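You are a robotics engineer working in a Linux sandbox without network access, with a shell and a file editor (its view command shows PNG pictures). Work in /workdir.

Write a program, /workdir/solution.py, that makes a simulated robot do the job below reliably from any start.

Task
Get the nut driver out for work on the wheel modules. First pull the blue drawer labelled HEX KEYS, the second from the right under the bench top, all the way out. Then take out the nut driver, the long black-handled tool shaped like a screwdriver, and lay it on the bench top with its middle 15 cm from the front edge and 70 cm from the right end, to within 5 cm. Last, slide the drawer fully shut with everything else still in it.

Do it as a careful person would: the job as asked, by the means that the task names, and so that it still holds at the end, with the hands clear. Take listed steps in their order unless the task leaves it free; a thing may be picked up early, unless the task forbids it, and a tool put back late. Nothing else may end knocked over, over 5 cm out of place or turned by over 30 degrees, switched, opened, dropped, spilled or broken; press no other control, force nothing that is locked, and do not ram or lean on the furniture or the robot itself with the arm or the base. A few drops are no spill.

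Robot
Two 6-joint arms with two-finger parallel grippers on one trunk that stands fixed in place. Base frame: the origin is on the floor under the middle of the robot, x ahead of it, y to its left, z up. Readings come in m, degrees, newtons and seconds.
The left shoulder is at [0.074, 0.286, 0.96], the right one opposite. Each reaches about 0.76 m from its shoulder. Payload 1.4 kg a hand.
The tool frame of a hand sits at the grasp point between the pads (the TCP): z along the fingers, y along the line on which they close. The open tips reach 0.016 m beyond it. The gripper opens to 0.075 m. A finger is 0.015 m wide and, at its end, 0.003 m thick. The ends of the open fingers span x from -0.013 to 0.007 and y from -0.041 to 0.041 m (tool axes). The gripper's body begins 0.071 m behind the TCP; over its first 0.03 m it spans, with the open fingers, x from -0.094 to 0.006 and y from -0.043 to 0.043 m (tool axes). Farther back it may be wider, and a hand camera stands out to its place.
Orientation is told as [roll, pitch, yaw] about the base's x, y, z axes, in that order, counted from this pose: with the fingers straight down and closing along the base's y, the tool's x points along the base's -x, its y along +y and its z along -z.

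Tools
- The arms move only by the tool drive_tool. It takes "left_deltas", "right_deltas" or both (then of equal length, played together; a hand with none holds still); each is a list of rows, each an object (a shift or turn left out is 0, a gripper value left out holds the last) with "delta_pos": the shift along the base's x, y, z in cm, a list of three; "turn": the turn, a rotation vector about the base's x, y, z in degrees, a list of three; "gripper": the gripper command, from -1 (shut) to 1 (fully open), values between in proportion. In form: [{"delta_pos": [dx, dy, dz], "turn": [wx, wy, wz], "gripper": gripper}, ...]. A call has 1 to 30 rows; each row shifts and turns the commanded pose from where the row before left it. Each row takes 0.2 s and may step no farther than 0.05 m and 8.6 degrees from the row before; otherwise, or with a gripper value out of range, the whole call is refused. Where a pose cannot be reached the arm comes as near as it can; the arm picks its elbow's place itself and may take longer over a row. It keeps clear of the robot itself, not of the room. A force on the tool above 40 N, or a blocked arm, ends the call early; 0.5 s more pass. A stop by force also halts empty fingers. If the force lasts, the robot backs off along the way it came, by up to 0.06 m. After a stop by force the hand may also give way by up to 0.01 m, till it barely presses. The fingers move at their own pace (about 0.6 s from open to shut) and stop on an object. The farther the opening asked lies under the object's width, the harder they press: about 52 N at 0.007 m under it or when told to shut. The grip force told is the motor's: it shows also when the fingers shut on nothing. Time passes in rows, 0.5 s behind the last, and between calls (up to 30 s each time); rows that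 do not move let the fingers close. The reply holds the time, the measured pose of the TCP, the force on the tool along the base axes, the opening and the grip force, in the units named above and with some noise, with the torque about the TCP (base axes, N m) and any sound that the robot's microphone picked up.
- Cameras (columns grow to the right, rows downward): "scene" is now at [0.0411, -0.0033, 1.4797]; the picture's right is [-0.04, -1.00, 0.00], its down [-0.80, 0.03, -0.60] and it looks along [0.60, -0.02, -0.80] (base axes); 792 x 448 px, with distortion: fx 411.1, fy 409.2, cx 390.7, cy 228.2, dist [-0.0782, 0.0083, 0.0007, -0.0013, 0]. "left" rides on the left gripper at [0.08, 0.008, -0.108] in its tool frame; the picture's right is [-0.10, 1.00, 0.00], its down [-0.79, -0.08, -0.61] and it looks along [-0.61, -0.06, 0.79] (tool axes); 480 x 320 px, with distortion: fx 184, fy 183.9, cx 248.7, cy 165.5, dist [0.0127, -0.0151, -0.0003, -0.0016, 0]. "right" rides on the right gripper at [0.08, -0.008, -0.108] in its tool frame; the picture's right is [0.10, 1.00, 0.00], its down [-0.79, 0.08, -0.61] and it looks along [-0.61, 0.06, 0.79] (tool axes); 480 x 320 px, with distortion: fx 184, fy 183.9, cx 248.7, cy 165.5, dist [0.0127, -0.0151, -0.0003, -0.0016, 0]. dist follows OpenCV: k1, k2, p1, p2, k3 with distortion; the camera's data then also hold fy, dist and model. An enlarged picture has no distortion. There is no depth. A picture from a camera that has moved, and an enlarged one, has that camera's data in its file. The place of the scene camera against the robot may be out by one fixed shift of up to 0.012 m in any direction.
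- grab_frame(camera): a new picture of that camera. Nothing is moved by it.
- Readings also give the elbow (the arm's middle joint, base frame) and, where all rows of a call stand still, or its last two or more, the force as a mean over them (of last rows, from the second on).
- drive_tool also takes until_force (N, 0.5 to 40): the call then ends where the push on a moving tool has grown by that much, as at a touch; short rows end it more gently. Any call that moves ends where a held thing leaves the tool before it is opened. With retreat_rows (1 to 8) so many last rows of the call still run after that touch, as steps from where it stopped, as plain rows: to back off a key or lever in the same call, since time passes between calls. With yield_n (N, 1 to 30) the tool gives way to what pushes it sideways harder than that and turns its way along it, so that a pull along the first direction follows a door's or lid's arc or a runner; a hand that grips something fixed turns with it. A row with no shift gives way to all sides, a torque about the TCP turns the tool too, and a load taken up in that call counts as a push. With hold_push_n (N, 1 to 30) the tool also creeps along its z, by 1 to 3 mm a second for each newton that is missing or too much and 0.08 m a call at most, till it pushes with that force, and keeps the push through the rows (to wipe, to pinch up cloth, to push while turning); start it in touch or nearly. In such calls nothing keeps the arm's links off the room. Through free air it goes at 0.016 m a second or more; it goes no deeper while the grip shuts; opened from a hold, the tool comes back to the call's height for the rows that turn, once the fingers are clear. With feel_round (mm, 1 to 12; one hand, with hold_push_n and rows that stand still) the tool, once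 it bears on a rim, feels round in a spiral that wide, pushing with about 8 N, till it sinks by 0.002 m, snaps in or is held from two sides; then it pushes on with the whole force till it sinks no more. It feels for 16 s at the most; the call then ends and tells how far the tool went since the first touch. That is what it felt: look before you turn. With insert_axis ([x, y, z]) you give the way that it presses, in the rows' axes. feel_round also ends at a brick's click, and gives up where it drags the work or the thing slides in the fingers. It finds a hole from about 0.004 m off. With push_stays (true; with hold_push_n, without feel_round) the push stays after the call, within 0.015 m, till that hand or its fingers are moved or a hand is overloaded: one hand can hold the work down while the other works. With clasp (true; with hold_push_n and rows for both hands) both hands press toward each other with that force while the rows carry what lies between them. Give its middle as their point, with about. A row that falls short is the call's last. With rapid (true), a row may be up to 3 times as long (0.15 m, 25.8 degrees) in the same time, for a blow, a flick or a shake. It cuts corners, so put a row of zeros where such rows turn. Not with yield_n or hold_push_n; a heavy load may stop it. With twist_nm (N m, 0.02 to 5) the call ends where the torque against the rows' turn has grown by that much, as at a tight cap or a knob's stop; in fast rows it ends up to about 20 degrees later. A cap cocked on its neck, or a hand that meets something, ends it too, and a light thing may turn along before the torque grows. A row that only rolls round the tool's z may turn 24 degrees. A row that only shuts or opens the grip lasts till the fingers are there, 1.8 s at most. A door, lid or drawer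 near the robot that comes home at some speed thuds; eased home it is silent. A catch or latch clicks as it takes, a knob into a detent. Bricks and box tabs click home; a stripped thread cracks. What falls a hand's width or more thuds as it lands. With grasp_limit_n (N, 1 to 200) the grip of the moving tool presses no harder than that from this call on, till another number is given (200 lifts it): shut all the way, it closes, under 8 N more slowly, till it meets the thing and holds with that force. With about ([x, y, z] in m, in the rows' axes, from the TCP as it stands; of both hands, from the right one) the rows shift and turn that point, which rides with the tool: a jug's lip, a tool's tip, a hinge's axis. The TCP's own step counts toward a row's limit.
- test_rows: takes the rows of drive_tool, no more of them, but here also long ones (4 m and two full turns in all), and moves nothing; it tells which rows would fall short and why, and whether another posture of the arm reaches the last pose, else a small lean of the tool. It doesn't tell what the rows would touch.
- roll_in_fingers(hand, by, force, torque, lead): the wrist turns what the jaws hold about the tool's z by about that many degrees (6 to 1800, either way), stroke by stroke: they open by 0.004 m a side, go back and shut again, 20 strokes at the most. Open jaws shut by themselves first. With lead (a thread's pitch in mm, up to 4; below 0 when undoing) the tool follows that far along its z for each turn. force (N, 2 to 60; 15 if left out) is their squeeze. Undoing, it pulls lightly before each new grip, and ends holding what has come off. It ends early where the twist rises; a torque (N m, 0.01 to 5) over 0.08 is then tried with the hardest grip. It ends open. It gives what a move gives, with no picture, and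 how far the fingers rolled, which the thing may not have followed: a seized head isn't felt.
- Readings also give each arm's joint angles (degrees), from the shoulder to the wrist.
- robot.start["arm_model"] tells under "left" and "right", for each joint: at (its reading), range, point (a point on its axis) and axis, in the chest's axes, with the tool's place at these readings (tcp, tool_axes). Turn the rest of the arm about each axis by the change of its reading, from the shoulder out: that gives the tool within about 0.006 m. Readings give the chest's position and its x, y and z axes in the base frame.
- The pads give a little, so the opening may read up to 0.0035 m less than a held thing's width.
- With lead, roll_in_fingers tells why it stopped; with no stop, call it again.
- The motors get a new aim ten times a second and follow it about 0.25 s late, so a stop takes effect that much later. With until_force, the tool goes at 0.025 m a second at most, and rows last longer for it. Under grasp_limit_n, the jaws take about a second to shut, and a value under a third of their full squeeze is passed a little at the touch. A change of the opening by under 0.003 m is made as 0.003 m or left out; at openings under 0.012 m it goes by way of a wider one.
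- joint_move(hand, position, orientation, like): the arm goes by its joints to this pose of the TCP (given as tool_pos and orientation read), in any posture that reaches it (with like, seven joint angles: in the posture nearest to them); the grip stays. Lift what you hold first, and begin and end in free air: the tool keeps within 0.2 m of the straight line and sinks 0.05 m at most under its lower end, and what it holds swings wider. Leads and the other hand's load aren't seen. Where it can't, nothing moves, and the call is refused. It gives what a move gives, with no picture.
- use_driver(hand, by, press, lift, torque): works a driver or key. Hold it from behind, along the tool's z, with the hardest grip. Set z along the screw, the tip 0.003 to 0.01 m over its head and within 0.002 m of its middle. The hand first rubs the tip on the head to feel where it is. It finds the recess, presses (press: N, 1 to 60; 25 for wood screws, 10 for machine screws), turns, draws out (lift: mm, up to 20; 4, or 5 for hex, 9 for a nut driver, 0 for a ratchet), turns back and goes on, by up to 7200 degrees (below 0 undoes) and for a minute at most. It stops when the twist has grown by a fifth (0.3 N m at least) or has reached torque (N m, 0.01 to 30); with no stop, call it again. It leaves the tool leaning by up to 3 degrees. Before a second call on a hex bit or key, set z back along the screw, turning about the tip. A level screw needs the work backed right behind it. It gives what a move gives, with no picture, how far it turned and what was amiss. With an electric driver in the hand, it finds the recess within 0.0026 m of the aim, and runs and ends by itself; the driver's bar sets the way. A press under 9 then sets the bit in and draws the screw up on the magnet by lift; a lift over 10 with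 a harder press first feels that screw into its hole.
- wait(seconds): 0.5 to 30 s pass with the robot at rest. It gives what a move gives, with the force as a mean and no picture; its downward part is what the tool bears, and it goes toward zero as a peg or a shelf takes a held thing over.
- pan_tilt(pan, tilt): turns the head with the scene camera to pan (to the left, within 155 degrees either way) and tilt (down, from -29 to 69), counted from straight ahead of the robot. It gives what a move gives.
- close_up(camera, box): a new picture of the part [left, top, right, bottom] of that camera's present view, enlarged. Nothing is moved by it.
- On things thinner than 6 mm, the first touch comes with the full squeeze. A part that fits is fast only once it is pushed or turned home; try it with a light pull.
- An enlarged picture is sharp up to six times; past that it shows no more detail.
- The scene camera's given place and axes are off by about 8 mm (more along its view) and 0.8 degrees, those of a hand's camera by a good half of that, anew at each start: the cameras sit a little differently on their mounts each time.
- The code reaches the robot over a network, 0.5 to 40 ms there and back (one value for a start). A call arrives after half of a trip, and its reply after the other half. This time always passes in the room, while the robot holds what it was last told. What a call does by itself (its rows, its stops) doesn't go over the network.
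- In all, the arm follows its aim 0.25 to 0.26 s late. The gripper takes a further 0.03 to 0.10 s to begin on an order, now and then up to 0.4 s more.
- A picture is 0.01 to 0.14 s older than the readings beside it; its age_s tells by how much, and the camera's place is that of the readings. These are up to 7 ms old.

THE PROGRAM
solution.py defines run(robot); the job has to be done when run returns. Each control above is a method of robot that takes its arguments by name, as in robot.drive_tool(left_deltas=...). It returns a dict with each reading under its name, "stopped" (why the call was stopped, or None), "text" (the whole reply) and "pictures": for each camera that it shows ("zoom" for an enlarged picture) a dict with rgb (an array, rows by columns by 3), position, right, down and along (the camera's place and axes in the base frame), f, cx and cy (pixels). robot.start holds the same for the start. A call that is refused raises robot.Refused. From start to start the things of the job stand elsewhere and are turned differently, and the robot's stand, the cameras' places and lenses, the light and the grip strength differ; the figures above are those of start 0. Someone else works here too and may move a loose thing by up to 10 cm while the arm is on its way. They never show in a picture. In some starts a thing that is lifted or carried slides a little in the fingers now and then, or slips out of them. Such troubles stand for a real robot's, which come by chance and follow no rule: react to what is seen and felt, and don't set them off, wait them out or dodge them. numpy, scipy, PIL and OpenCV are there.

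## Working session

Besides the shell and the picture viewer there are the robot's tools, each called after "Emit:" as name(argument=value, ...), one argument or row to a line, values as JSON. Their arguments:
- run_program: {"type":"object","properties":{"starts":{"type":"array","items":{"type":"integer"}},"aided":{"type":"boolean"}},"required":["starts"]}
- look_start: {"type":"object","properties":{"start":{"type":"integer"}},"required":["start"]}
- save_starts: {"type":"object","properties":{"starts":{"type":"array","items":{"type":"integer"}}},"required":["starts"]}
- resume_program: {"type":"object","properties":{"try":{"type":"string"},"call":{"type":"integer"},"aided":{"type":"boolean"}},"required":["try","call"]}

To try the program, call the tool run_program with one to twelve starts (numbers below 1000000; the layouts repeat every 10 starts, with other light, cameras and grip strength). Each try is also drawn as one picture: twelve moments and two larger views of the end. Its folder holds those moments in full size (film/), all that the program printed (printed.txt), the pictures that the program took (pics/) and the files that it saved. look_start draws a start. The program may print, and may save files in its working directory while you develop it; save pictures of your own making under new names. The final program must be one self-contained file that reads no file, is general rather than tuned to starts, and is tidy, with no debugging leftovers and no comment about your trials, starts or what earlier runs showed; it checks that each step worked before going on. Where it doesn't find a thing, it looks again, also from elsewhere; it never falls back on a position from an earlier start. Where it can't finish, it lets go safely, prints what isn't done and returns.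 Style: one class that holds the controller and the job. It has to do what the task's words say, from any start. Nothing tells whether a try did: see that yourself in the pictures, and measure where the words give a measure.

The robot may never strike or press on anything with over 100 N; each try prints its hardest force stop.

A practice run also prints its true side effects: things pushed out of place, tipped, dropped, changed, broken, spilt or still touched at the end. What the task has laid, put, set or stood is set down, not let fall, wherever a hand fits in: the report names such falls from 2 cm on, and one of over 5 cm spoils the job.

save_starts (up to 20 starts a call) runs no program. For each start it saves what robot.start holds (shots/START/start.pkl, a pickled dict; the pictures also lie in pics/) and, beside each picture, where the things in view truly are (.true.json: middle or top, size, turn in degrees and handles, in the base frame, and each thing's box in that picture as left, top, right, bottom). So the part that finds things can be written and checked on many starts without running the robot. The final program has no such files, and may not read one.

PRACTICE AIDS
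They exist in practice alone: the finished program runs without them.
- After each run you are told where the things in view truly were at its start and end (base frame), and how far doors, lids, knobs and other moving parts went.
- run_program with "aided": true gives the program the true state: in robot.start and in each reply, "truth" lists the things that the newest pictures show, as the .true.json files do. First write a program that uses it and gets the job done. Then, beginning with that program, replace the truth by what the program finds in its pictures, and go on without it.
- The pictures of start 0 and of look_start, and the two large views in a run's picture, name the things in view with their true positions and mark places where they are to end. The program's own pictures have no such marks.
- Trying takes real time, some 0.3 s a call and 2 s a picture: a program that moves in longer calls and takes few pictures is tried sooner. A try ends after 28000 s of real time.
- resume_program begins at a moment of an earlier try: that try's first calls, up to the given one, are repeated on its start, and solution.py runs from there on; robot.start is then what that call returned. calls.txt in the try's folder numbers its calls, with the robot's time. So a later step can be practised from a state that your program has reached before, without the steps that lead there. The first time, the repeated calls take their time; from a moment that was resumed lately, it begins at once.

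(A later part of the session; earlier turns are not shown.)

```bash
cd /workdir && cp dev/job.py solution.py; R=$(ls runs | tail -1 | cut -c1-3); echo $R; for d in runs/${R}_start*; do echo == $d; grep -E "^HELD (end)|!!|-> False|^out|^grip" $d/log.txt | grep -v "feel(" | sed 's/  */ /g' | cut -c1-130; done
```

```text
039
== runs/039_start105
grip (1, 0, 68)
out 0.4040217654293482
HELD end tcp [0.14 0.662 0.885] handle in tool [0.01 0.001 0.007] axis in tool [-1. 0.014 0.025] tilt 24 gap 0.0325
out 0.40402184084735626
out 0.02137502553979001
 !! #175 heard: thud 
out 0.0007921459642881356
== runs/039_start109
grip (1, 10, 68)
out 0.3959467490916745
HELD end tcp [0.138 0.656 0.88 ] handle in tool [ 0.014 0.001 -0.001] axis in tool [-1. -0.008 -0.017] tilt 12 gap 0.0302
out 0.3959467981613354
out 0.028519442958109112
out -0.002225946422445126
== runs/039_start47
grip (1, 10, 68)
out 0.4
 !! #96 stopped in row 11 (right hand): the held thing left the tool; the commanded pose is now the measured one | stopped
..carry(right,0.009,[ 0.697 -0.717 -0. ],([ 0.581 -0.319 0.893],z[ 0.34 0. -0.94])) -> False [#97 0.1s]
HELD end tcp [-0.229 0.87 0.758] handle in tool [0.027 0.001 0.052] axis in tool [-0.998 0.053 0.029] tilt 43 gap 0.0
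.fetch([0.433 0.033 0.704],[ 0.711 -0.703 -0. ],True) -> False [#102 3.2s]
HELD end tcp [0.11 0.735 0.896] handle in tool [ 0.017 -0.002 -0.002] axis in tool [-0.989 0.035 0.141] tilt 33 gap 0.0304
out 0.4
out 0.019347325118195327
out 0.0004040044869595997
```

```bash
cd /workdir && cp dev/job.py solution.py && diff dev/job.py solution.py && wc -l solution.py && cat dev/err.py && ls runs | tail -15
```

```text
955 solution.py
import sys,re,glob,math
G={0:(0.651,-0.368),3:(0.651,-0.368),1:(0.58,-0.368),7:(0.58,-0.368),9:(0.58,-0.368),2:(0.58,-0.298),5:(0.58,-0.298)}
for a in sys.argv[1:]:
    n,x,y=a.split(','); g=G.get(int(n)%10,(0.615,-0.332)); print(n,'%.1f cm'%(100*math.hypot(float(x)-g[0],float(y)-g[1])),end='; ')
037_start111
037_start112
037_start114
037_start116
037_start118
037_start47
038_start104
038_start107
038_start109
038_start114
038_start118
038_start47
039_start105
039_start109
039_start47
```

```bash
cd /workdir && sed -n 1,420p solution.py
```

```text
"""Open the HEX KEYS drawer, lay its nut driver on the bench top and shut the drawer.

The left hand works the drawer and the right hand carries the nut driver.
Bench coordinates: x runs inward from the front edge, y leftward from the right end,
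z upward from the floor. Lengths are in metres, angles in degrees.
"""
import itertools

import cv2
import numpy as np
from scipy.spatial.transform import Rotation

UP = np.array([0.0, 0.0, 1.0])
FINGERS_DOWN = np.diag([-1.0, 1.0, -1.0])


class NutDriverJob:
    """Controller, sight and job. A step that cannot be done raises RuntimeError."""

    # The bench and its drawers.
    TOP_Z, TOP_UNDER_Z = 0.86, 0.82
    BAR_X, BAR_Y, BAR_Z, BAR_LENGTH = -0.014, 0.895, 0.724, 0.14
    DRAWER_WIDTH, DRAWER_STROKE = 0.5, 0.4
    DRAWER_FACE, DRAWER_FLOOR_Z, DRAWER_RIM_Z = 0.034, 0.689, 0.78

    # The nut driver, measured from the middle of its handle toward its socket.
    HANDLE_RADIUS, BUTT, MIDDLE, TIP = 0.015, -0.055, 0.06, 0.174
    GRIP_PLACES = (0.01, -0.01, -0.03)  # best balanced first
    GOAL = (0.15, 0.70)

    # The hands. HAND holds spheres (x, y, z, radius in the tool frame) that cover one.
    PARK = {"left": (0.22, 0.45, 1.02), "right": (0.25, -0.48, 1.02)}
    HAND = np.array([
        [-0.020, -0.038, -0.030, 0.018], [-0.020, 0.038, -0.030, 0.018],
        [-0.040, -0.045, -0.060, 0.018], [-0.040, 0.045, -0.060, 0.018],
        [-0.078, -0.030, -0.087, 0.020], [-0.078, 0.030, -0.087, 0.020],
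        [-0.010, -0.030, -0.087, 0.020], [-0.010, 0.030, -0.087, 0.020],
        [-0.044, 0.000, -0.125, 0.040], [-0.044, 0.000, -0.185, 0.055],
        [0.080, 0.000, -0.108, 0.022]])
    FINGER = np.array([[0.011, -0.003, 0.02], [0.011, 0.008, 0.02], [-0.02, -0.003, 0.02],
                       [0.011, 0.04, -0.071], [-0.04, -0.003, -0.055]])
    PALM = np.array([-0.02, 0.0, -0.047])
    ELBOW, ELBOW_RANGE = 3, (35.0, 166.0)  # a straighter arm sways
    SAG = 0.012  # the fingers hang about this much lower than they read
    FINGERTIP = 0.016
    BAR_IN_GRIP, BAR_ASIDE = 0.008, 0.03
    SHUT_PITCH, OPEN_PITCHES = 20, (68, 71, 74)
    HOVERS = (0.1, 0.045)
    CARRY_Z = 0.955
    CROSS_Z = 1.0  # a driver that droops in the fingers still clears the bench's edge

    def __init__(self, robot):
        self.robot = robot
        self.state = robot.start
        self.aim = {hand: self.pose(hand) for hand in self.PARK}
        self.corner = np.zeros(3)
        self.axes = np.eye(3)
        self.shut_bar = None
        self.bar = None
        self.bar_grip = None
        self.last_hold = None
        self.missed_places = []
        self.eye_error = np.zeros(3)
        self.arm_offset = np.zeros(3)  # from where the head sees a thing to where the right arm finds it

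    # ------------------------------------------------------------------ geometry

    @staticmethod
    def turn(axis, degrees):
        return Rotation.from_rotvec(np.radians(degrees) * np.asarray(axis, float)).as_matrix()

    @staticmethod
    def unit(vector):
        return vector / np.linalg.norm(vector)

    def to_base(self, points):
        return self.corner + np.asarray(points, float) @ self.axes.T

    def to_bench(self, points):
        return (np.asarray(points, float) - self.corner) @ self.axes

    def forward(self, hand, joints):
        """Tool positions, tool axes, joint places and joint axes for rows of joint angles."""
        model = self.robot.start["arm_model"][hand]
        count = len(joints)
        turned = np.tile(np.array(self.robot.start["chest axes"]).T, (count, 1, 1))
        shift = np.tile(np.array(self.robot.start["chest position"]), (count, 1))
        places, axes = [], []
        for angles, point, axis in zip((joints - model["at"]).T, np.array(model["point"]),
                                       np.array(model["axis"])):
            places.append(turned @ point + shift)
            axes.append(turned @ axis)
            turned = turned @ self.turn(axis, angles[:, None])
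            shift = places[-1] - turned @ point
        return (turned @ np.array(model["tcp"]) + shift, turned @ np.array(model["tool_axes"]).T,
                np.stack(places, 1), np.stack(axes, 1))

    def solve(self, hand, poses):
        """Joint angles for poses, and the degrees each has to spare (negative: out of reach)."""
        model = self.robot.start["arm_model"][hand]
        positions, frames = (np.array(part) for part in zip(*poses))
        low, high = np.array(model["range"]).T
        movable = high > low
        joints = np.tile(np.clip([0.0, 30.0, 0.0, 90.0, 30.0, 90.0, 0.0], low, high), (len(poses), 1))
        for _ in range(40):
            tool, frame, places, axes = self.forward(hand, joints)
            twist = Rotation.from_matrix(frames @ frame.transpose(0, 2, 1)).as_rotvec()
            error = np.hstack([positions - tool, 0.2 * twist])
            jacobian = np.concatenate([np.cross(axes, tool[:, None] - places), 0.2 * axes], 2)
            normal = jacobian @ jacobian.transpose(0, 2, 1) + 2e-4 * np.eye(len(low))
            step = np.degrees(np.linalg.solve(normal, jacobian @ error[..., None])[..., 0])
            step /= np.maximum(1.0, np.abs(step).max(1, keepdims=True) / 15.0)
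            joints = np.clip(joints + step, low, high)
        low[self.ELBOW], high[self.ELBOW] = self.ELBOW_RANGE
        spare = np.minimum(joints - low, high - joints)[:, movable].min(1)
        missed = 1000 * np.linalg.norm(error, axis=1)
        return joints, np.where(missed < 2.0, spare, np.minimum(spare, 0.0) - missed)

    def clearance(self, poses):
        """How far a hand at each pose stays from the bench top, its frame and the open drawer's walls."""
        positions, frames = (np.array(part) for part in zip(*poses))
        points = self.to_bench(positions[:, None] + self.HAND[:, :3] @ frames.transpose(0, 2, 1))
        x, y, _ = self.to_bench(self.bar)
        front, right, left = x + self.DRAWER_FACE, y - self.DRAWER_WIDTH / 2, y + self.DRAWER_WIDTH / 2
        rim = self.DRAWER_RIM_Z
        boxes = np.array([[(0.0, 0.0, self.TOP_UNDER_Z), (1.0, 3.0, self.TOP_Z)],
                          [(self.BAR_X + self.DRAWER_FACE, 0.0, rim), (1.0, 3.0, self.TOP_UNDER_Z)],
                          [(front, right, 0.0), (front + 0.03, left, rim)],
                          [(front, right, 0.0), (1.0, right + 0.025, rim)],
                          [(front, left - 0.025, 0.0), (1.0, left, rim)]])
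        points = points[:, :, None]
        gaps = np.linalg.norm(points - np.clip(points, boxes[:, 0], boxes[:, 1]), axis=3)
        return (gaps.min(2) - self.HAND[:, 3]).min(1)

    # ------------------------------------------------------------------ motion

    def pose(self, hand):
        frame = Rotation.from_euler("xyz", self.state[hand + "_orientation"], degrees=True).as_matrix()
        return np.array(self.state[hand + "_tool_pos"]), frame @ FINGERS_DOWN

    def gap(self, hand):
        return self.state[hand + "_finger_gap"]

    def squeezing(self, hand):
        return self.state[hand + "_finger_force"] > 10.0

    def drive(self, hand, poses):
        """Command one pose a row. False if the robot cut the motion short."""
        for first in range(0, len(poses), 30):
            rows = []
            for position, frame in poses[first:first + 30]:
                last_position, last_frame = self.aim[hand]
                twist = Rotation.from_matrix(frame @ last_frame.T).as_rotvec(degrees=True)
                rows.append({"delta_pos": (100 * (position - last_position)).tolist(), "turn": twist.tolist()})
                self.aim[hand] = (position, frame)
            self.state = self.robot.drive_tool(**{hand + "_deltas": rows})
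            if self.state["stopped"] or "out of reach" in self.state["text"]:
                self.aim[hand] = self.pose(hand)
            if self.state["stopped"]:
                return False
        return True

    def follow(self, hand, path, speed):
        """Go along path(share of the way, 0 to 1), easing in and out; speed is the peak in m/s."""
        shares = np.linspace(0.0, 1.0, 41)
        positions, frames = (np.array(part) for part in zip(*map(path, shares)))
        turns = Rotation.from_matrix(frames[1:] @ frames[:-1].transpose(0, 2, 1)).magnitude()
        rows = np.maximum(np.linalg.norm(np.diff(positions, axis=0), axis=1) / (0.2 * speed),
                          np.degrees(turns) / 7.5)
        rows = np.concatenate([[0.0], np.cumsum(rows + 1e-6)])
        count = int(np.ceil(rows[-1] * np.pi / 2))
        eased = rows[-1] * (1 - np.cos(np.pi * np.arange(1, count + 1) / count)) / 2
        return self.drive(hand, [path(share) for share in np.interp(eased, rows, shares)])

    def blend(self, start, end, share):
        twist = Rotation.from_matrix(end[1] @ start[1].T).as_rotvec(degrees=True)
        return start[0] + share * (end[0] - start[0]), self.turn(twist, share) @ start[1]

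    def move(self, hand, pose, speed=0.15):
        """Go to the pose in a straight line."""
        start = self.aim[hand]
        return self.follow(hand, lambda share: self.blend(start, pose, share), speed)

    def shift(self, hand, by, speed=0.1):
        position, frame = self.aim[hand]
        return self.move(hand, (position + by, frame), speed)

    def swing(self, hand, pose, speed=0.22):
        """Go to the pose along a straight line in joint space."""
        start_position, start_frame = self.aim[hand]
        first = np.array(self.state[hand + "_joint angles"])
        last = self.solve(hand, [pose])[0][0]
        positions, frames = self.forward(hand, first[None])[:2]
        offset = (start_position - positions[0], start_frame @ frames[0].T)

        def path(share):
            position, frame = self.forward(hand, (first + share * (last - first))[None])[:2]
            rest = self.blend(offset, (np.zeros(3), np.eye(3)), share)
            return position[0] + rest[0], rest[1] @ frame[0]

        return self.follow(hand, path, speed)

    def steer(self, hand, pose, speed=0.08):
        """Go so that the hand comes to read this pose, allowing for how it trails its command."""
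        return self.move(hand, (pose[0] + self.aim[hand][0] - self.pose(hand)[0], pose[1]), speed)

    def relax(self, hand):
        """Bring the command back to where the hand is, so that it no longer presses."""
        return self.move(hand, self.pose(hand), 0.05)

    def feel(self, hand, way, limit, step=0.003, least_bend=0.0, least_push=-np.inf):
        """Step along a direction until the hand stops following. True if it met something.

        Joint friction swamps the force reading, so the travel of the steps decides. The steps end
        at the elbow's least bend, and go on against whatever resists with less than the least push.
        """
        travels, pushes = [], []
        while len(travels) * step < limit and self.state[hand + "_joint angles"][self.ELBOW] > least_bend:
            before = self.pose(hand)[0]
            position, frame = self.aim[hand]
            if not self.drive(hand, [(position + share * step * way, frame) for share in (0.5, 1.0)]):
                return "force" in self.state["stopped"]
            travels.append((self.pose(hand)[0] - before) @ way / step)
            pushes.append(-way @ self.state[hand + "_contact_force"])
            if len(travels) > 2 and pushes[-1] > least_push:
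                growth = pushes[-1] - np.median(pushes[:-1])
                if sum(travels[-2:]) < 0.7 or growth > (6.0 if travels[-1] < 0.5 else 16.0):
                    return True
        return False

    def fingers(self, hand, gap):
        """Set the opening; 0 shuts with the full squeeze. A stop halts the fingers, so they are told again."""
        for _ in range(3):
            self.state = self.robot.drive_tool(**{hand + "_deltas": [{"gripper": gap / 0.0375 - 1}]})
            if not self.state["stopped"]:
                return
            self.aim[hand] = self.pose(hand)

    def shoulder(self, hand):
        return self.forward(hand, np.array([self.state[hand + "_joint angles"]]))[2][0, 0]

    def within_reach(self, hand, position, frame):
        """The pose, with the fingers leant away from the shoulder as far as it takes to reach it."""
        hinge = self.unit(np.cross(position - self.shoulder(hand), UP))
        poses = [(position, self.turn(hinge, lean) @ frame) for lean in range(0, 50, 4)]
        return poses[int(np.argmax(np.minimum(self.solve(hand, poses)[1], 15.0)))]

    def rise(self, hand, height):
        """Lift the hand to at least this height."""
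        position, frame = self.aim[hand]
        if position[2] > height:
            return True
        return self.move(hand, self.within_reach(hand, np.append(position[:2], height), frame))

    def park(self, hand):
        home = self.within_reach(hand, np.array(self.PARK[hand]), FINGERS_DOWN)
        for _ in range(3):
            self.rise(hand, self.CARRY_Z)
            self.swing(hand, home)
            if np.linalg.norm(self.pose(hand)[0] - home[0]) < 0.03:
                return
            self.aim[hand] = self.pose(hand)
        raise RuntimeError(f"the {hand} arm could not be moved clear")

    # ------------------------------------------------------------------ cameras

    @staticmethod
    def project(picture, points):
        """Pixels of base-frame points; those outside the lens's field land outside the picture."""
        view = (points - picture["position"]) @ np.array([picture[k] for k in ("right", "down", "along")]).T
        depth = np.maximum(view[..., 2], 1e-3)
        x, y = view[..., 0] / depth, view[..., 1] / depth
        k1, k2, p1, p2 = picture.get("dist", np.zeros(4))[:4]
        r2 = x * x + y * y
        radial = 1 + k1 * r2 + k2 * r2 * r2
        column = picture["cx"] + picture["f"] * (x * radial + 2 * p1 * x * y + p2 * (r2 + 2 * x * x))
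        row = picture["cy"] + picture.get("fy", picture["f"]) * (
            y * radial + p1 * (r2 + 2 * y * y) + 2 * p2 * x * y)
        return np.where((r2 < 3.3)[..., None], np.stack([column, row], -1), -100.0)

    def sample(self, picture, points, blur=0.8):
        """Log colours that the picture shows at a grid of points, and which of them it shows."""
        pixels = self.project(picture, points).astype(np.float32)
        image = cv2.GaussianBlur(picture["rgb"].astype(np.float32), (0, 0), blur)
        height, width = image.shape[:2]
        seen = ((pixels >= 0) & (pixels <= (width - 1, height - 1))).all(-1)
        colours = cv2.remap(image, pixels, None, cv2.INTER_LINEAR, borderMode=cv2.BORDER_REPLICATE)
        return np.log(colours + 4.0), seen

    @staticmethod
    def grid(origin, first, firsts, second, seconds):
        return origin + firsts[:, None, None] * first + seconds[None, :, None] * second

    def wood_and_blue(self, picture, points):
        """Where the grid shows wood, where blue paint, and where it is in the picture at all."""
        whole = np.log(picture["rgb"][::4, ::4] + 4.0)
        tints = whole[..., 0] - whole[..., 2]
        grey = np.median(tints[(tints > -0.15) & (tints < 0.42)])
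        colours, seen = self.sample(picture, points)
        tint = colours[..., 0] - colours[..., 2] - grey
        return seen & (tint > 0.27), seen & (tint < -0.3), seen

    def snap(self, camera):
        return self.robot.grab_frame(camera=camera)["pictures"][camera]

    def snap_past_fingers(self, hand):
        """A picture from the hand's camera, with the dark gripper painted white."""
        picture = self.snap(hand)
        position, frame = self.pose(hand)
        rgb = picture["rgb"].copy()
        for side in (-1, 1):
            finger = (self.FINGER + (0.0, self.gap(hand) / 2, 0.0)) * (1, side, 1)
            outline = np.int32(self.project(picture, position + finger @ frame.T))
            cv2.fillConvexPoly(rgb, cv2.convexHull(outline), (255, 255, 255))
        rgb[int(self.project(picture, position + frame @ self.PALM)[1]):] = 255
        return {**picture, "rgb": rgb}

    def look(self, pan, tilt):
        self.state = self.robot.pan_tilt(pan=float(pan), tilt=float(np.clip(tilt, -29, 69)))

    def close_look(self, point, radius):
        """Turn the head to a point and enlarge what lies within the radius of it."""
        eye = self.robot.start["pictures"]["scene"]
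        ahead = point - eye["position"]
        self.look(np.degrees(np.arctan2(point[1], point[0])),
                  np.degrees(np.arctan2(-ahead[2], np.hypot(*ahead[:2]))))
        height, width = eye["rgb"].shape[:2]
        half = eye["f"] * radius / np.linalg.norm(ahead)
        box = np.clip([eye["cx"] - half, eye["cy"] - half, eye["cx"] + half, eye["cy"] + half],
                      0, [width, height, width, height])
        picture = self.robot.close_up(camera="scene", box=[int(edge) for edge in box])["pictures"]["zoom"]
        return {**picture, "position": picture["position"] + self.eye_error}

    # ------------------------------------------------------------------ finding the bench

    def edge_points(self, picture):
        """Points where the wooden top begins behind the blue drawers."""
        bearings = np.radians(np.arange(-150.0, 150.0, 0.5))
        rays = np.stack([np.cos(bearings), np.sin(bearings), 0 * bearings], 1)
        foot = np.append(picture["position"][:2], self.TOP_UNDER_Z)
        points = foot + rays[:, None] * np.arange(0.2, 1.7, 0.003)[None, :, None]
        wood, blue, _ = self.wood_and_blue(picture, points)
        wood_sum, blue_sum = np.cumsum(wood, 1), np.cumsum(blue, 1)
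        starts = np.zeros_like(wood)
        starts[:, 20:-25] = (wood[:, 20:-25] & ~wood[:, 19:-26]
                             & (wood_sum[:, 45:] - wood_sum[:, 20:-25] > 22)
                             & (blue_sum[:, 20:-25] - blue_sum[:, :-45] > 5))
        return points[starts][:, :2]

    def fit_edge(self, points):
        """Set the bench's axes from the line that most edge points lie on. False if there is none."""
        if len(points) < 40:
            return False
        best = np.zeros(len(points), bool)
        for a, b in itertools.combinations(points[::len(points) // 30], 2):
            if np.linalg.norm(b - a) > 0.2:
                along = self.unit(b - a)
                near = np.abs((points - a) @ [-along[1], along[0]]) < 0.012
                best = near if near.sum() > best.sum() else best
        if best.sum() < 40:
            return False
        centre = points[best].mean(0)
        inward = np.linalg.svd(points[best] - centre, full_matrices=False)[2][1]
        inward = np.append(inward * np.sign(inward @ centre), 0.0)
        self.axes = np.column_stack([inward, np.cross(UP, inward), UP])
        self.corner = inward * (inward[:2] @ centre)
        return True

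    def hidden_by_arm(self, eye, point):
        sight = self.unit(point - eye)
        for hand in self.PARK:
            tool, _, places, _ = self.forward(hand, np.array([self.state[hand + "_joint angles"]]))
            chain = np.vstack([places[0], tool])
            links = np.linspace(chain[:-1], chain[1:], 10).reshape(-1, 3)
            if np.linalg.norm(np.cross(links - eye, sight), axis=1).min() < 0.065:
                return True
        return False

    def right_end(self, picture):
        """Bench y at which the top ends on the right, or None if the picture does not show it."""
        ys = np.arange(-1.6, 0.8, 0.003)
        strip = self.grid(self.corner + self.TOP_Z * UP, self.axes[:, 1], ys,
                          self.axes[:, 0], np.arange(0.025, 0.06, 0.005))
        wood, _, seen = self.wood_and_blue(picture, strip)
        runs = np.flatnonzero(np.convolve(wood.mean(1) > 0.5, np.ones(6), "valid") == 6)
        if not len(runs) or runs[0] < 20 or not seen[runs[0] - 20:runs[0]].all():
            return None
        return None if self.hidden_by_arm(picture["position"], strip[runs[0], 0]) else ys[runs[0]]

    def find_bench(self):
        """Find the front edge and the right end of the bench top."""
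        pictures = []
        for pans, right_hand in (((-15, -60), None), ((30, -100), (0.42, -0.36, 1.02)),
                                 ((-35, -75, 70), (0.36, -0.12, 1.05))):
            if right_hand:
                self.swing("right", (np.array(right_hand), FINGERS_DOWN))
            for pan in pans:
                self.look(pan, 48)
                pictures.append(self.snap("scene"))
            if not self.fit_edge(np.vstack([self.edge_points(picture) for picture in pictures])):
                continue
            ends = [end for end in map(self.right_end, pictures[-len(pans):]) if end is not None]
            if ends:
                self.corner = self.corner + min(ends) * self.axes[:, 1]
                if right_hand:
                    self.park("right")
                return
        raise RuntimeError("the bench's front edge and right end were not found")

    # ------------------------------------------------------------------ finding the drawer's bar

    def find_bar(self, picture, guess, along_range, across_range):
        """The middle of the bright bar near the guess, at the guess's distance from the camera."""
        cell, along = 0.002, self.axes[:, 1]
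        across = self.unit(np.cross(along, guess - picture["position"]))
        alongs = np.arange(-along_range - 0.12, along_range + 0.12, cell)
        acrosses = np.arange(-across_range - 0.02, across_range + 0.02, cell)
        offsets = np.abs(np.arange(-55, 56) * cell)
        bar, beyond = offsets < self.BAR_LENGTH / 2, offsets > self.BAR_LENGTH / 2 + 0.012
        template = (bar / bar.sum() - beyond / beyond.sum())[:, None]
```

```bash
cd /workdir && sed -n 420,955p solution.py
```

```text
        template = (bar / bar.sum() - beyond / beyond.sum())[:, None]
        best_score, best = 0.15, None
        for slope in np.arange(-0.12, 0.121, 0.02):
            points = self.grid(guess, along + slope * across, alongs, across, acrosses)
            colours, seen = self.sample(picture, points, 1.2)
            white = colours.min(2)
            flanks = [np.maximum(np.roll(white, k, 1), np.roll(white, -k, 1)) for k in (3, 5)]
            ridge = np.clip(white - np.minimum(*flanks), 0.0, 0.5) * seen
            scores = cv2.filter2D(ridge, -1, template)[60:-60, 10:-10]
            i, j = np.unravel_index(np.argmax(scores), scores.shape)
            if scores[i, j] > best_score:
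                best_score, best = scores[i, j], points[i + 60, j + 10]
        return best

    def bar_from_above(self, guess, along_range, depth_range):
        """The bar as the head sees it, at the bar's known height; None if it is not seen."""
        for radius in (0.14, 0.3):
            picture = self.close_look(guess, max(along_range, depth_range) + radius)
            spot = self.find_bar(picture, guess, along_range, depth_range)
            if spot is not None:
                eye = picture["position"]
                return eye + (spot - eye) * (self.BAR_Z - eye[2]) / (spot[2] - eye[2])
        return None

    def find_drawer(self):
        """Find the bar of the second drawer from the right."""
        guess = self.to_base((self.BAR_X, self.BAR_Y, self.BAR_Z))
        for depth_range in (0.03, 0.06):
            seen = self.bar_from_above(guess, 0.3 * self.DRAWER_WIDTH, depth_range)
            if seen is not None:
                self.correct_eye_height(self.BAR_Y / self.to_bench(seen)[1])
                self.shut_bar = self.bar = self.bar_from_above(seen, 0.05, 0.05)
            if self.bar is not None:
                return
        raise RuntimeError("the drawer's handle was not found")

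    def correct_eye_height(self, scale):
        """Take the head camera to sit so much higher or lower that what it saw grows by this scale."""
        eye = self.robot.start["pictures"]["scene"]["position"]
        growth = np.clip(scale - 1.0, -0.06, 0.06)
        self.eye_error = self.eye_error + growth * (eye[2] - self.DRAWER_RIM_Z) * UP
        self.corner = self.corner * (1.0 + growth)

    # ------------------------------------------------------------------ working the drawer

    def drawn_out(self, bar):
        return (self.shut_bar - bar) @ self.axes[:, 0]

    def facing_bench(self, side, lean, pitch):
        """Axes of a hand that points into the bench, leant left and pitched down, with jaws over each other."""
        level = np.column_stack([(0, -side, 0), (0, 0, -side), (1, 0, 0)])
        return self.axes @ self.turn((0, 1, 0), pitch) @ self.turn(UP, lean) @ level

    def bar_pose(self, bar, grip=None):
        """The left hand's pose on the bar: nearly level when shut, steep when the drawer is out."""
        side, lean, open_pitch = grip or self.bar_grip
        pitch = np.interp(self.drawn_out(bar), (0.0, 0.9 * self.DRAWER_STROKE), (self.SHUT_PITCH, open_pitch))
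        frame = self.facing_bench(side, lean, pitch)
        aside = self.BAR_ASIDE * side * self.axes[:, 1]
        return bar + aside + self.SAG * UP + self.BAR_IN_GRIP * frame[:, 2], frame

    def bar_in_hand(self):
        position, frame = self.pose("left")
        aside = self.BAR_ASIDE * self.bar_grip[0] * self.axes[:, 1]
        return position - aside - self.SAG * UP - self.BAR_IN_GRIP * frame[:, 2]

    def choose_bar_grip(self):
        """Choose the hand's side and lean that leave the joints most room over the stroke.

        At the open drawer the hand stands as steep as it takes to keep it off its own shoulder.
        """
        grips = list(itertools.product((-1, 1), (0, 10), self.OPEN_PITCHES[:1]))
        stations = [self.shut_bar - out * self.axes[:, 0] for out in (-0.02, 0.1, 0.2, 0.3, 0.43)]
        poses = [self.bar_pose(bar, grip) for grip in grips for bar in stations]
        spare = self.solve("left", poses)[1].reshape(len(grips), -1).min(1)
        side, lean, _ = grips[int(np.argmax(np.minimum(spare, 20.0) - [0.4 * grip[1] for grip in grips]))]
        for open_pitch in self.OPEN_PITCHES:
            self.bar_grip = (side, lean, open_pitch)
            position, frame = self.bar_pose(stations[-1])
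            if self.solve("left", [(position - 0.06 * frame[:, 2], frame)])[1][0] > 5.0:
                return

    def holds_bar(self):
        return 0.007 < self.gap("left") < 0.017

    def stand_off(self, hand, pose, gap):
        """Bring the hand, opened to the gap, from above to a place short of this pose."""
        position, frame = pose
        standoff = position - 0.085 * frame[:, 2]
        above = np.append(standoff[:2] - 0.03 * frame[:2, 2], self.TOP_Z + 0.05)
        self.fingers(hand, gap)
        return self.swing(hand, self.within_reach(hand, above, frame)) and self.move(hand, (standoff, frame))

    def grab_bar(self):
        """Take hold of the bar, steering by the hand's camera and feeling for the drawer's face."""
        position, frame = self.bar_pose(self.bar)
        level = self.drawn_out(self.bar) < 0.1
        if not self.stand_off("left", (position, frame), 0.056 if level else 0.04):
            return False
        guess = self.bar + self.SAG * UP
        spot = self.find_bar(self.snap("left"), guess, 0.04, 0.04)
        if spot is None:
            return False
        self.steer("left", (position + spot - guess - 0.035 * frame[:, 2], frame))
        if self.feel("left", frame[:, 2], 0.08 if level else 0.036, least_bend=self.ELBOW_RANGE[0]):
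            self.shift("left", -0.006 * frame[:, 2])
        self.fingers("left", 0.0)
        return self.holds_bar()

    def grab_bar_again(self, pose):
        """Take hold of the bar at the pose in which the hand let go of it."""
        position, frame = pose
        if not (self.stand_off("left", pose, 0.04) and self.steer("left", (position - 0.03 * frame[:, 2], frame))):
            return False
        self.steer("left", pose, 0.04)
        self.fingers("left", 0.0)
        return self.holds_bar()

    def leave_bar(self):
        """Let go of the bar and park. The hand's pose on the bar, without the wrist's give, or None."""
        self.relax("left")
        held = (self.pose("left")[0], self.bar_pose(self.bar_in_hand())[1]) if self.holds_bar() else None
        position, frame = held or self.aim["left"]
        self.fingers("left", 0.04)
        self.move("left", (position - 0.06 * frame[:, 2] + 0.005 * UP, frame), 0.1)
        self.park("left")
        return held

    def slide_drawer(self, way, distance):
        """Slide the held drawer in short legs, each aimed anew so that no side force builds up."""
        first, legs, stops = self.bar_in_hand(), int(np.ceil(distance / 0.08)), 0
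        for leg in range(1, legs + 1):
            bar = self.bar_in_hand()
            ahead = distance * leg / legs - (bar - first) @ way
            stops += not self.move("left", self.bar_pose(bar + ahead * way), 0.1)
            if stops > 1 or not self.holds_bar():
                return False
        return True

    def pull_to_stop(self):
        """Take up the arm's give, then ease the held drawer out. True once it stands still."""
        outward = -self.axes[:, 0]
        self.move("left", self.bar_pose(self.bar_in_hand() + 0.02 * outward), 0.05)
        return self.feel("left", outward, 0.09, 0.002) and self.holds_bar()

    def press_drawer(self):
        """Push the nearly shut drawer home with the right hand's fingertips on its face."""
        inward = self.axes[:, 0]
        spot = self.bar + self.axes @ (self.DRAWER_FACE, -self.DRAWER_WIDTH / 4, self.SAG)
        frames = [self.facing_bench(side, lean, self.SHUT_PITCH) for side in (-1, 1) for lean in (0, 20)]
        poses = [(spot - self.FINGERTIP * frame[:, 2], frame) for frame in frames]
        position, frame = poses[int(np.argmax(self.solve("right", poses)[1]))]
        at_stop = (self.stand_off("right", (position, frame), 0.0)
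                   and self.steer("right", (position - 0.025 * inward, frame))
                   and self.feel("right", inward, self.drawn_out(self.bar) + 0.11, 0.002, least_push=22.0))
        self.shift("right", -0.08 * inward)
        self.park("right")
        self.fingers("right", 0.075)
        return at_stop

    def see_drawer(self, out):
        """Look how far the drawer is out, expecting about this far."""
        guess = self.shut_bar - out * self.axes[:, 0]
        seen = self.bar_from_above(guess, 0.04, 0.05)
        if seen is None:
            seen = self.bar_from_above(self.shut_bar - self.DRAWER_STROKE / 2 * self.axes[:, 0], 0.04, 0.22)
        if seen is None:
            raise RuntimeError("the drawer's handle was lost from sight")
        return seen

    def open_drawer(self):
        """Pull the drawer out and ease it against its stop."""
        for _ in range(4):
            distance = self.DRAWER_STROKE - self.drawn_out(self.bar) - 0.012
            at_stop = self.grab_bar() and self.slide_drawer(-self.axes[:, 0], distance) and self.pull_to_stop()
            self.last_hold = self.leave_bar()
            self.bar = self.see_drawer(self.DRAWER_STROKE)
            if at_stop and self.drawn_out(self.bar) > self.DRAWER_STROKE - 0.025:
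                return
        raise RuntimeError("the drawer could not be pulled all the way out")

    def shut_drawer(self):
        """Slide the drawer in by its bar; the last bit, where the left arm is stretched, the right presses."""
        left_at, self.bar = self.bar, self.see_drawer(self.DRAWER_STROKE)
        unmoved = self.last_hold is not None and np.linalg.norm(self.bar - left_at) < 0.006
        for attempt in range(7):
            out, at_stop = self.drawn_out(self.bar), False
            if out < 0.05:
                at_stop = self.press_drawer()
            else:
                if self.grab_bar_again(self.last_hold) if unmoved and not attempt else self.grab_bar():
                    self.slide_drawer(self.axes[:, 0], out - 0.016)
                self.leave_bar()
            self.bar = self.see_drawer(0.01)
            if at_stop and self.drawn_out(self.bar) < 0.007:
                return
        raise RuntimeError("the drawer could not be shut")

    # ------------------------------------------------------------------ finding the nut driver

    def survey_surface(self, picture, centre, half_x, half_y):
        """A view from above at the centre's height: its points, black plastic, and all that is not wood."""
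        xs, ys = np.arange(-half_x, half_x, 0.002), np.arange(-half_y, half_y, 0.002)
        points = self.grid(centre, self.axes[:, 0], xs, self.axes[:, 1], ys)
        colours, seen = self.sample(picture, points)
        red, green, blue = np.moveaxis(colours, 2, 0)
        tint, light, warmth = red - blue, colours.mean(2), np.exp(red) - np.exp(blue)
        wood = seen & (tint > 0.3) & (red - green < 0.5)
        if wood.sum() < 500:
            return points, np.zeros(seen.shape, bool), np.ones(seen.shape, bool)
        wood_tint = np.median(tint[wood])
        black = (seen & (warmth < 0.3 * np.percentile(warmth[wood], 90)) & (tint < 0.8 * wood_tint)
                 & (light < np.percentile(light[wood], 75) - 0.4))
        local = cv2.medianBlur(np.uint8(np.clip(light * 45, 0, 255)), 21) / 45.0
        odd = (np.abs(tint - wood_tint) > 0.25) | (np.abs(light - local) > 0.25)
        return points, black, seen & odd

    @staticmethod
    def handle_candidates(black):
        """(score, row, column, angle) of the places shaped most like the handle, best first."""
        rows, columns = np.mgrid[-38:39, -38:39] * 0.002
        best, angles = np.zeros(black.shape, np.float32), np.zeros(black.shape)
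        for angle in np.radians(np.arange(0, 180, 5)):
            along = np.abs(rows * np.cos(angle) + columns * np.sin(angle))
            across = np.abs(columns * np.cos(angle) - rows * np.sin(angle))
            body = (along < 0.05) & (across < 0.011)
            rim = (along < 0.072) & (across < 0.028) & ((along > 0.06) | (across > 0.02))
            score = cv2.filter2D(black.astype(np.float32), -1, body / body.sum() - rim / rim.sum())
            angles[score > best] = angle
            best = np.maximum(best, score)
        found = []
        while best.max() > 0.5 and len(found) < 5:
            row, column = np.unravel_index(np.argmax(best), best.shape)
            found.append((best[row, column], row, column, angles[row, column]))
            cv2.circle(best, (int(column), int(row)), 20, 0.0, -1)
        return found

    def fit_handle(self, points, black, row, column, angle):
        """The middle and the axis of the black handle that lies near this cell and angle."""
        body = points[cv2.morphologyEx(np.uint8(black), cv2.MORPH_OPEN, np.ones((5, 5), np.uint8)) > 0]
        middle, axis = points[row, column], self.axes @ (np.cos(angle), np.sin(angle), 0.0)
        for _ in range(3):
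            along, across = (body - middle) @ axis, (body - middle) @ np.cross(UP, axis)
            own = body[(np.abs(along) < 0.064) & (np.abs(across) < 0.02)]
            if len(own) < 100:
                break
            middle = own.mean(0)
            axis = np.linalg.svd(own - middle, full_matrices=False)[2][0]
            middle = middle + axis * np.percentile((own - middle) @ axis, (2, 98)).mean()
        return middle, axis

    def shaft_evidence(self, points, other, middle, axis):
        """How much of a thin shaft shows beyond the handle in this direction (up to 1)."""
        alongs, acrosses = np.arange(0.07, self.TIP - 0.01, 0.002), np.array([-0.016, -0.003, 0.0, 0.003, 0.016])
        best = 0.0
        for swerve in range(-6, 7, 2):
            way = self.turn(UP, swerve) @ axis
            spots = self.grid(middle, way, alongs, np.cross(UP, way), acrosses)
            cells = np.float32((spots - points[0, 0]) @ self.axes[:, 1::-1] / 0.002)
            marks = cv2.remap(np.uint8(other), cells, None, cv2.INTER_NEAREST)
            best = max(best, marks[:, 1:4].max(1).mean() - marks[:, ::4].min(1).mean())
        return best

    def look_from_hand(self, point):
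        """A picture of the point from the right hand's camera, held well above it."""
        ahead = (point - self.shoulder("right")) * (1, 1, 0)
        frame = self.turn(UP, np.degrees(np.arctan2(ahead[1], ahead[0]))) @ FINGERS_DOWN
        position = np.append((point - 0.15 * self.unit(ahead))[:2], 1.02)
        self.fingers("right", 0.075)
        self.swing("right", self.within_reach("right", position, frame))
        picture = self.snap_past_fingers("right")
        self.park("right")
        return picture

    def drivers_in(self, area, from_hand):
        """(score up to 2, handle's middle, axis toward the socket) of all that looks like the driver there."""
        centre, half_x, half_y = area
        picture = (self.look_from_hand(centre) if from_hand
                   else self.close_look(centre, np.hypot(half_x, half_y) + 0.03))
        points, black, other = self.survey_surface(picture, centre, half_x + 0.15, half_y + 0.15)
        finds = []
        for score, row, column, angle in self.handle_candidates(black):
            middle, axis = self.fit_handle(points, black, row, column, angle)
            outside = (np.abs((middle - centre) @ self.axes[:, :2]) > (half_x, half_y)).any()
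            if outside or (not from_hand and self.hidden_by_arm(picture["position"], middle)):
                continue
            shaft, side = max((self.shaft_evidence(points, other, middle, side * axis), side) for side in (1, -1))
            if score + shaft > 1.45:
                finds.append((score + shaft, middle, side * axis))
        return finds

    def find_driver(self, *areas):
        """The handle's middle, the axis toward the socket and whether the head saw it; None if not found.

        The head looks first, and the hand's camera as long as there is doubt.
        """
        best_score, best = 0.0, None
        for from_hand, area in itertools.product((False, True), areas):
            for score, middle, axis in self.drivers_in(area, from_hand):
                if score > best_score:
                    best_score, best = score, (middle, axis, not from_hand)
            if best_score > 1.75:
                break
        return best

    def goal(self):
        return self.to_base((*self.GOAL, self.TOP_Z + self.HANDLE_RADIUS))

    def bench_area(self):
        return self.goal(), 0.2, 0.3

    def drawer_area(self):
        x, y, _ = self.to_bench(self.bar)
        front = x + self.DRAWER_FACE + 0.01
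        centre = self.to_base(((front + 0.1) / 2, y, self.DRAWER_FLOOR_Z + self.HANDLE_RADIUS))
        return centre, (0.1 - front) / 2, self.DRAWER_WIDTH / 2 - 0.01

    def handle_below(self, hand, middle, axis, tolerance):
        """The handle as the hand's camera sees it near the expected place, or None."""
        points, black, _ = self.survey_surface(self.snap_past_fingers(hand), middle, 0.13, 0.13)
        for _, row, column, angle in self.handle_candidates(black):
            found, way = self.fit_handle(points, black, row, column, angle)
            if np.linalg.norm(found - middle) < tolerance and abs(way @ axis) > 0.93:
                return found, way * np.sign(way @ axis)
        return None

    # ------------------------------------------------------------------ carrying the nut driver

    def driver_pose(self, middle, axis, place, side, pitch, roll):
        """The hand's pose at this place along the handle: rolled about its axis and pitched along it."""
        lying = np.column_stack([axis, np.cross(UP, axis), UP])
        frame = lying @ self.turn((1, 0, 0), roll) @ self.turn((0, 1, 0), pitch) @ np.diag([side, -side, -1.0])
        return middle + place * axis + self.SAG * UP - 0.006 * frame[:, 2], frame

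    def choose_grip(self, hand, middle, axis):
        """The most upright grip that the arm reaches with the hand clear of the furniture."""
        costs = {place: 8 * rank + 24 * self.missed_places.count(place)
                 for rank, place in enumerate(self.GRIP_PLACES)}
        grips = list(itertools.product(costs, (-1, 1), (0, -10, 10, -20, 20, -30, 30), range(-40, 41, 5)))
        poses = [self.driver_pose(middle, axis, *grip) for grip in grips]
        hovers = [(position - self.HOVERS[0] * frame[:, 2], frame) for position, frame in poses]
        aboves = [(position + 0.06 * UP, frame) for position, frame in hovers]
        spare = self.solve(hand, poses + hovers)[1].reshape(2, -1).min(0)
        room = self.clearance(poses + hovers + aboves).reshape(3, -1).min(0)
        merit = (np.minimum(spare, 22.0) + 1000 * np.minimum(room, 0.03) * (middle[2] < self.TOP_Z)
                 - [costs[place] + 0.4 * abs(pitch) + 0.8 * abs(roll) for place, _, pitch, roll in grips])
        merit[(spare < 0.0) | (room < -0.003)] = -np.inf
        return grips[int(np.argmax(merit))] if np.isfinite(merit.max()) else None

    def choose_laying(self, hand, grip, old_axis):
        """The driver's axis and the hand's roll for laying it in its place, clear of other things."""
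        spot = self.goal()
        points, _, other = self.survey_surface(self.close_look(spot, 0.25), spot, 0.2, 0.2)
        taken = points[cv2.morphologyEx(np.uint8(other), cv2.MORPH_OPEN, np.ones((3, 3), np.uint8)) > 0]
        layings, poses, costs = [], [], []
        for heading in range(0, 360, 15):
            axis = self.turn(UP, heading) @ self.axes[:, 0]
            middle = spot - self.MIDDLE * axis
            beyond = np.clip((taken - middle) @ axis, self.BUTT, self.TIP)[:, None] * axis
            free = np.linalg.norm(taken - middle - beyond, axis=1).min(initial=0.05)
            turning = np.degrees(np.arccos(np.clip(axis @ old_axis, -1.0, 1.0)))
            for roll in range(-35, 36, 5):
                layings.append((axis, roll))
                poses.append(self.driver_pose(middle, axis, *grip[:3], roll))
                costs.append(0.5 * abs(roll) + 0.2 * abs(roll - grip[3]) + 0.04 * turning - 500 * free)
        hovers = [(position + 0.02 * UP - 0.05 * frame[:, 2], frame) for position, frame in poses]
        spare = self.solve(hand, poses + hovers)[1].reshape(2, -1).min(0)
        merit = np.where(spare > 0.0, np.minimum(spare, 22.0) - costs, -np.inf)
        return layings[int(np.argmax(merit))] if np.isfinite(merit.max()) else None

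    def holds_driver(self, hand):
        return 0.018 < self.gap(hand) < 0.04

    def sight_handle(self, hand, middle, axis, grip):
        """Come down over the handle and find it with the hand's camera; None if it is not there.

        The hand leans otherwise than it reads, which displaces a sighting in proportion to its
        height. Two sightings are therefore extrapolated to the handle's own level.
        """
        sightings = []
        for height, tolerance in zip(self.HOVERS, (0.06, 0.025)):
            position, frame = self.driver_pose(middle, axis, *grip)
            hover = position - height * frame[:, 2]
            if not sightings:
                above = np.append(hover[:2], max(hover[2] + 0.03, self.CARRY_Z))
                self.swing(hand, self.within_reach(hand, above, frame))
            if not self.move(hand, (hover, frame)):
                return None
            seen = self.handle_below(hand, middle + self.SAG * UP, axis, tolerance)
            if seen is None:
                return None
            middle, axis = seen[0] - self.SAG * UP, seen[1]
            sightings.append(middle)
        high, low = self.HOVERS
        return middle + (middle - sightings[0]) * low / (high - low), axis

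    def pick(self, hand, middle, axis, grip):
        """Grip the handle. Its middle and its axis as the arm then reads them, or None."""
        self.fingers(hand, 0.075)
        seen = self.sight_handle(hand, middle, axis, grip)
        if seen is None:
            return None
        middle, axis = seen
        position, frame = self.driver_pose(middle, axis, *grip)
        self.fingers(hand, 0.054)
        self.steer(hand, (position - 0.022 * frame[:, 2], frame), 0.05)
        self.feel(hand, frame[:, 2], 0.05)
        if (position - self.pose(hand)[0]) @ frame[:, 2] < 0.028:  # else a finger stands on the handle
            self.fingers(hand, 0.038)  # hugging the handle, the fingers sink past what lies beside it
            self.feel(hand, frame[:, 2], 0.018)
            self.fingers(hand, 0.0)
            if self.holds_driver(hand):
                self.missed_places.clear()
                return seen
        self.missed_places.append(grip[0])
        return None

    def carry(self, hand, place, axis, pose):
        """Lift the driver, held at this place, clear of the bench's edge and set it down. False if that failed."""
        position, frame = self.pose(hand)
        in_drawer = position[2] < self.TOP_UNDER_Z
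        lifted = position - 0.06 * frame[:, 2]
        self.move(hand, (lifted, self.aim[hand][1]), 0.06)
        ends = self.to_bench([lifted + (end - place) * axis for end in (self.BUTT, self.TIP)])
        overhang = ends[:, 0].max() + 0.04
        if in_drawer and overhang > 0 and self.holds_driver(hand):
            self.shift(hand, -overhang * self.axes[:, 0])
        height = self.CROSS_Z if in_drawer else self.CARRY_Z
        position, frame = pose
        above = self.within_reach(hand, np.append(position[:2], height), frame)
        for step in (lambda: self.rise(hand, height), lambda: self.swing(hand, above, 0.18),
                     lambda: self.swing(hand, (position + 0.02 * UP, frame), 0.08),
                     lambda: self.feel(hand, -UP, 0.07)):
            if not (self.holds_driver(hand) and step()):
                return False
        self.relax(hand)
        return self.holds_driver(hand)

    def let_go(self, hand):
        """Lower whatever is still held until it rests, then open and draw the hand away."""
        if self.squeezing(hand) and self.gap(hand) > 0.003:
            self.feel(hand, -UP, 0.3, 0.005)
            self.relax(hand)
        self.release(hand)

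    def release(self, hand):
        self.fingers(hand, 0.07 if self.pose(hand)[0][2] > self.TOP_Z else 0.054)
        self.shift(hand, -0.045 * self.aim[hand][1][:, 2] + 0.012 * UP)
        self.park(hand)

    def fetch(self, middle, axis, seen_by_head):
        """One go at bringing the driver to its place. True if it was set down there."""
        hand = "right"
        grip = self.choose_grip(hand, middle, axis)
        laying = grip and self.choose_laying(hand, grip, axis)
        if not laying:
            raise RuntimeError("the nut driver or its place is out of reach")
        gripped = self.pick(hand, middle, axis, grip)
        if gripped:
            if seen_by_head and np.linalg.norm(gripped[0] - middle) < 0.03:
                self.arm_offset = gripped[0] - middle
            position, frame = self.pose(hand)
            place = (position + 0.006 * frame[:, 2] - gripped[0]) @ gripped[1]
            new_axis, roll = laying
            new_middle = self.goal() + self.arm_offset - self.MIDDLE * new_axis
            if self.carry(hand, place, gripped[1], self.driver_pose(new_middle, new_axis, place, *grip[1:3], roll)):
                self.release(hand)
                return True
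        self.let_go(hand)
        return False

    def bring_to_place(self, driver, areas):
        """Fetch the driver until it has been set down and is seen to lie in its place."""
        layings = 0
        for _ in range(14):
            if driver is None:
                raise RuntimeError("the nut driver was not found")
            set_down = self.fetch(*driver)
            layings += set_down
            driver = self.find_driver(*areas)
            if set_down and self.in_place(driver, 0.03 if layings < 3 else 0.042):
                return
        raise RuntimeError("the nut driver could not be laid in its place")

    def in_place(self, driver, tolerance):
        return driver is not None and np.linalg.norm(driver[0] + self.MIDDLE * driver[1] - self.goal()) < tolerance

    def lay_out_driver(self):
        self.bring_to_place(self.find_driver(self.drawer_area()), (self.bench_area(), self.drawer_area()))

    def check_driver(self):
        """Look once more at the driver, and lay it anew if it has been moved meanwhile."""
        driver = self.find_driver(self.bench_area())
        if not self.in_place(driver, 0.042):
            self.bring_to_place(driver, (self.bench_area(),))

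    # ------------------------------------------------------------------ the job

    def get_ready(self):
        for hand in self.PARK:
            self.park(hand)
        self.find_bench()
        self.find_drawer()
        self.choose_bar_grip()

    def stand_down(self):
        """Set down or let go of whatever a hand still holds, and move that hand clear."""
        try:
            if self.squeezing("left"):
                self.leave_bar()
            if self.squeezing("right"):
                self.let_go("right")
        except (RuntimeError, self.robot.Refused) as trouble:
            print(f"The hands may not be clear: {trouble}.")

    def attempt(self, step, what):
        try:
            step()
            return True
        except (RuntimeError, self.robot.Refused) as trouble:
            self.stand_down()
            print(f"Not done: {what} ({trouble}).")
            return False

    def run(self):
        whole = "opening the drawer, laying out the nut driver and shutting the drawer"
        if not (self.attempt(self.get_ready, whole) and self.attempt(self.open_drawer, whole)):
            return
        laid = self.attempt(self.lay_out_driver, "laying out the nut driver")
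        shut = self.attempt(self.shut_drawer, "shutting the drawer")
        if laid and self.attempt(self.check_driver, "laying out the nut driver") and shut:
            print("Done: the nut driver lies in its place and the drawer is shut.")


def run(robot):
    NutDriverJob(robot).run()
```

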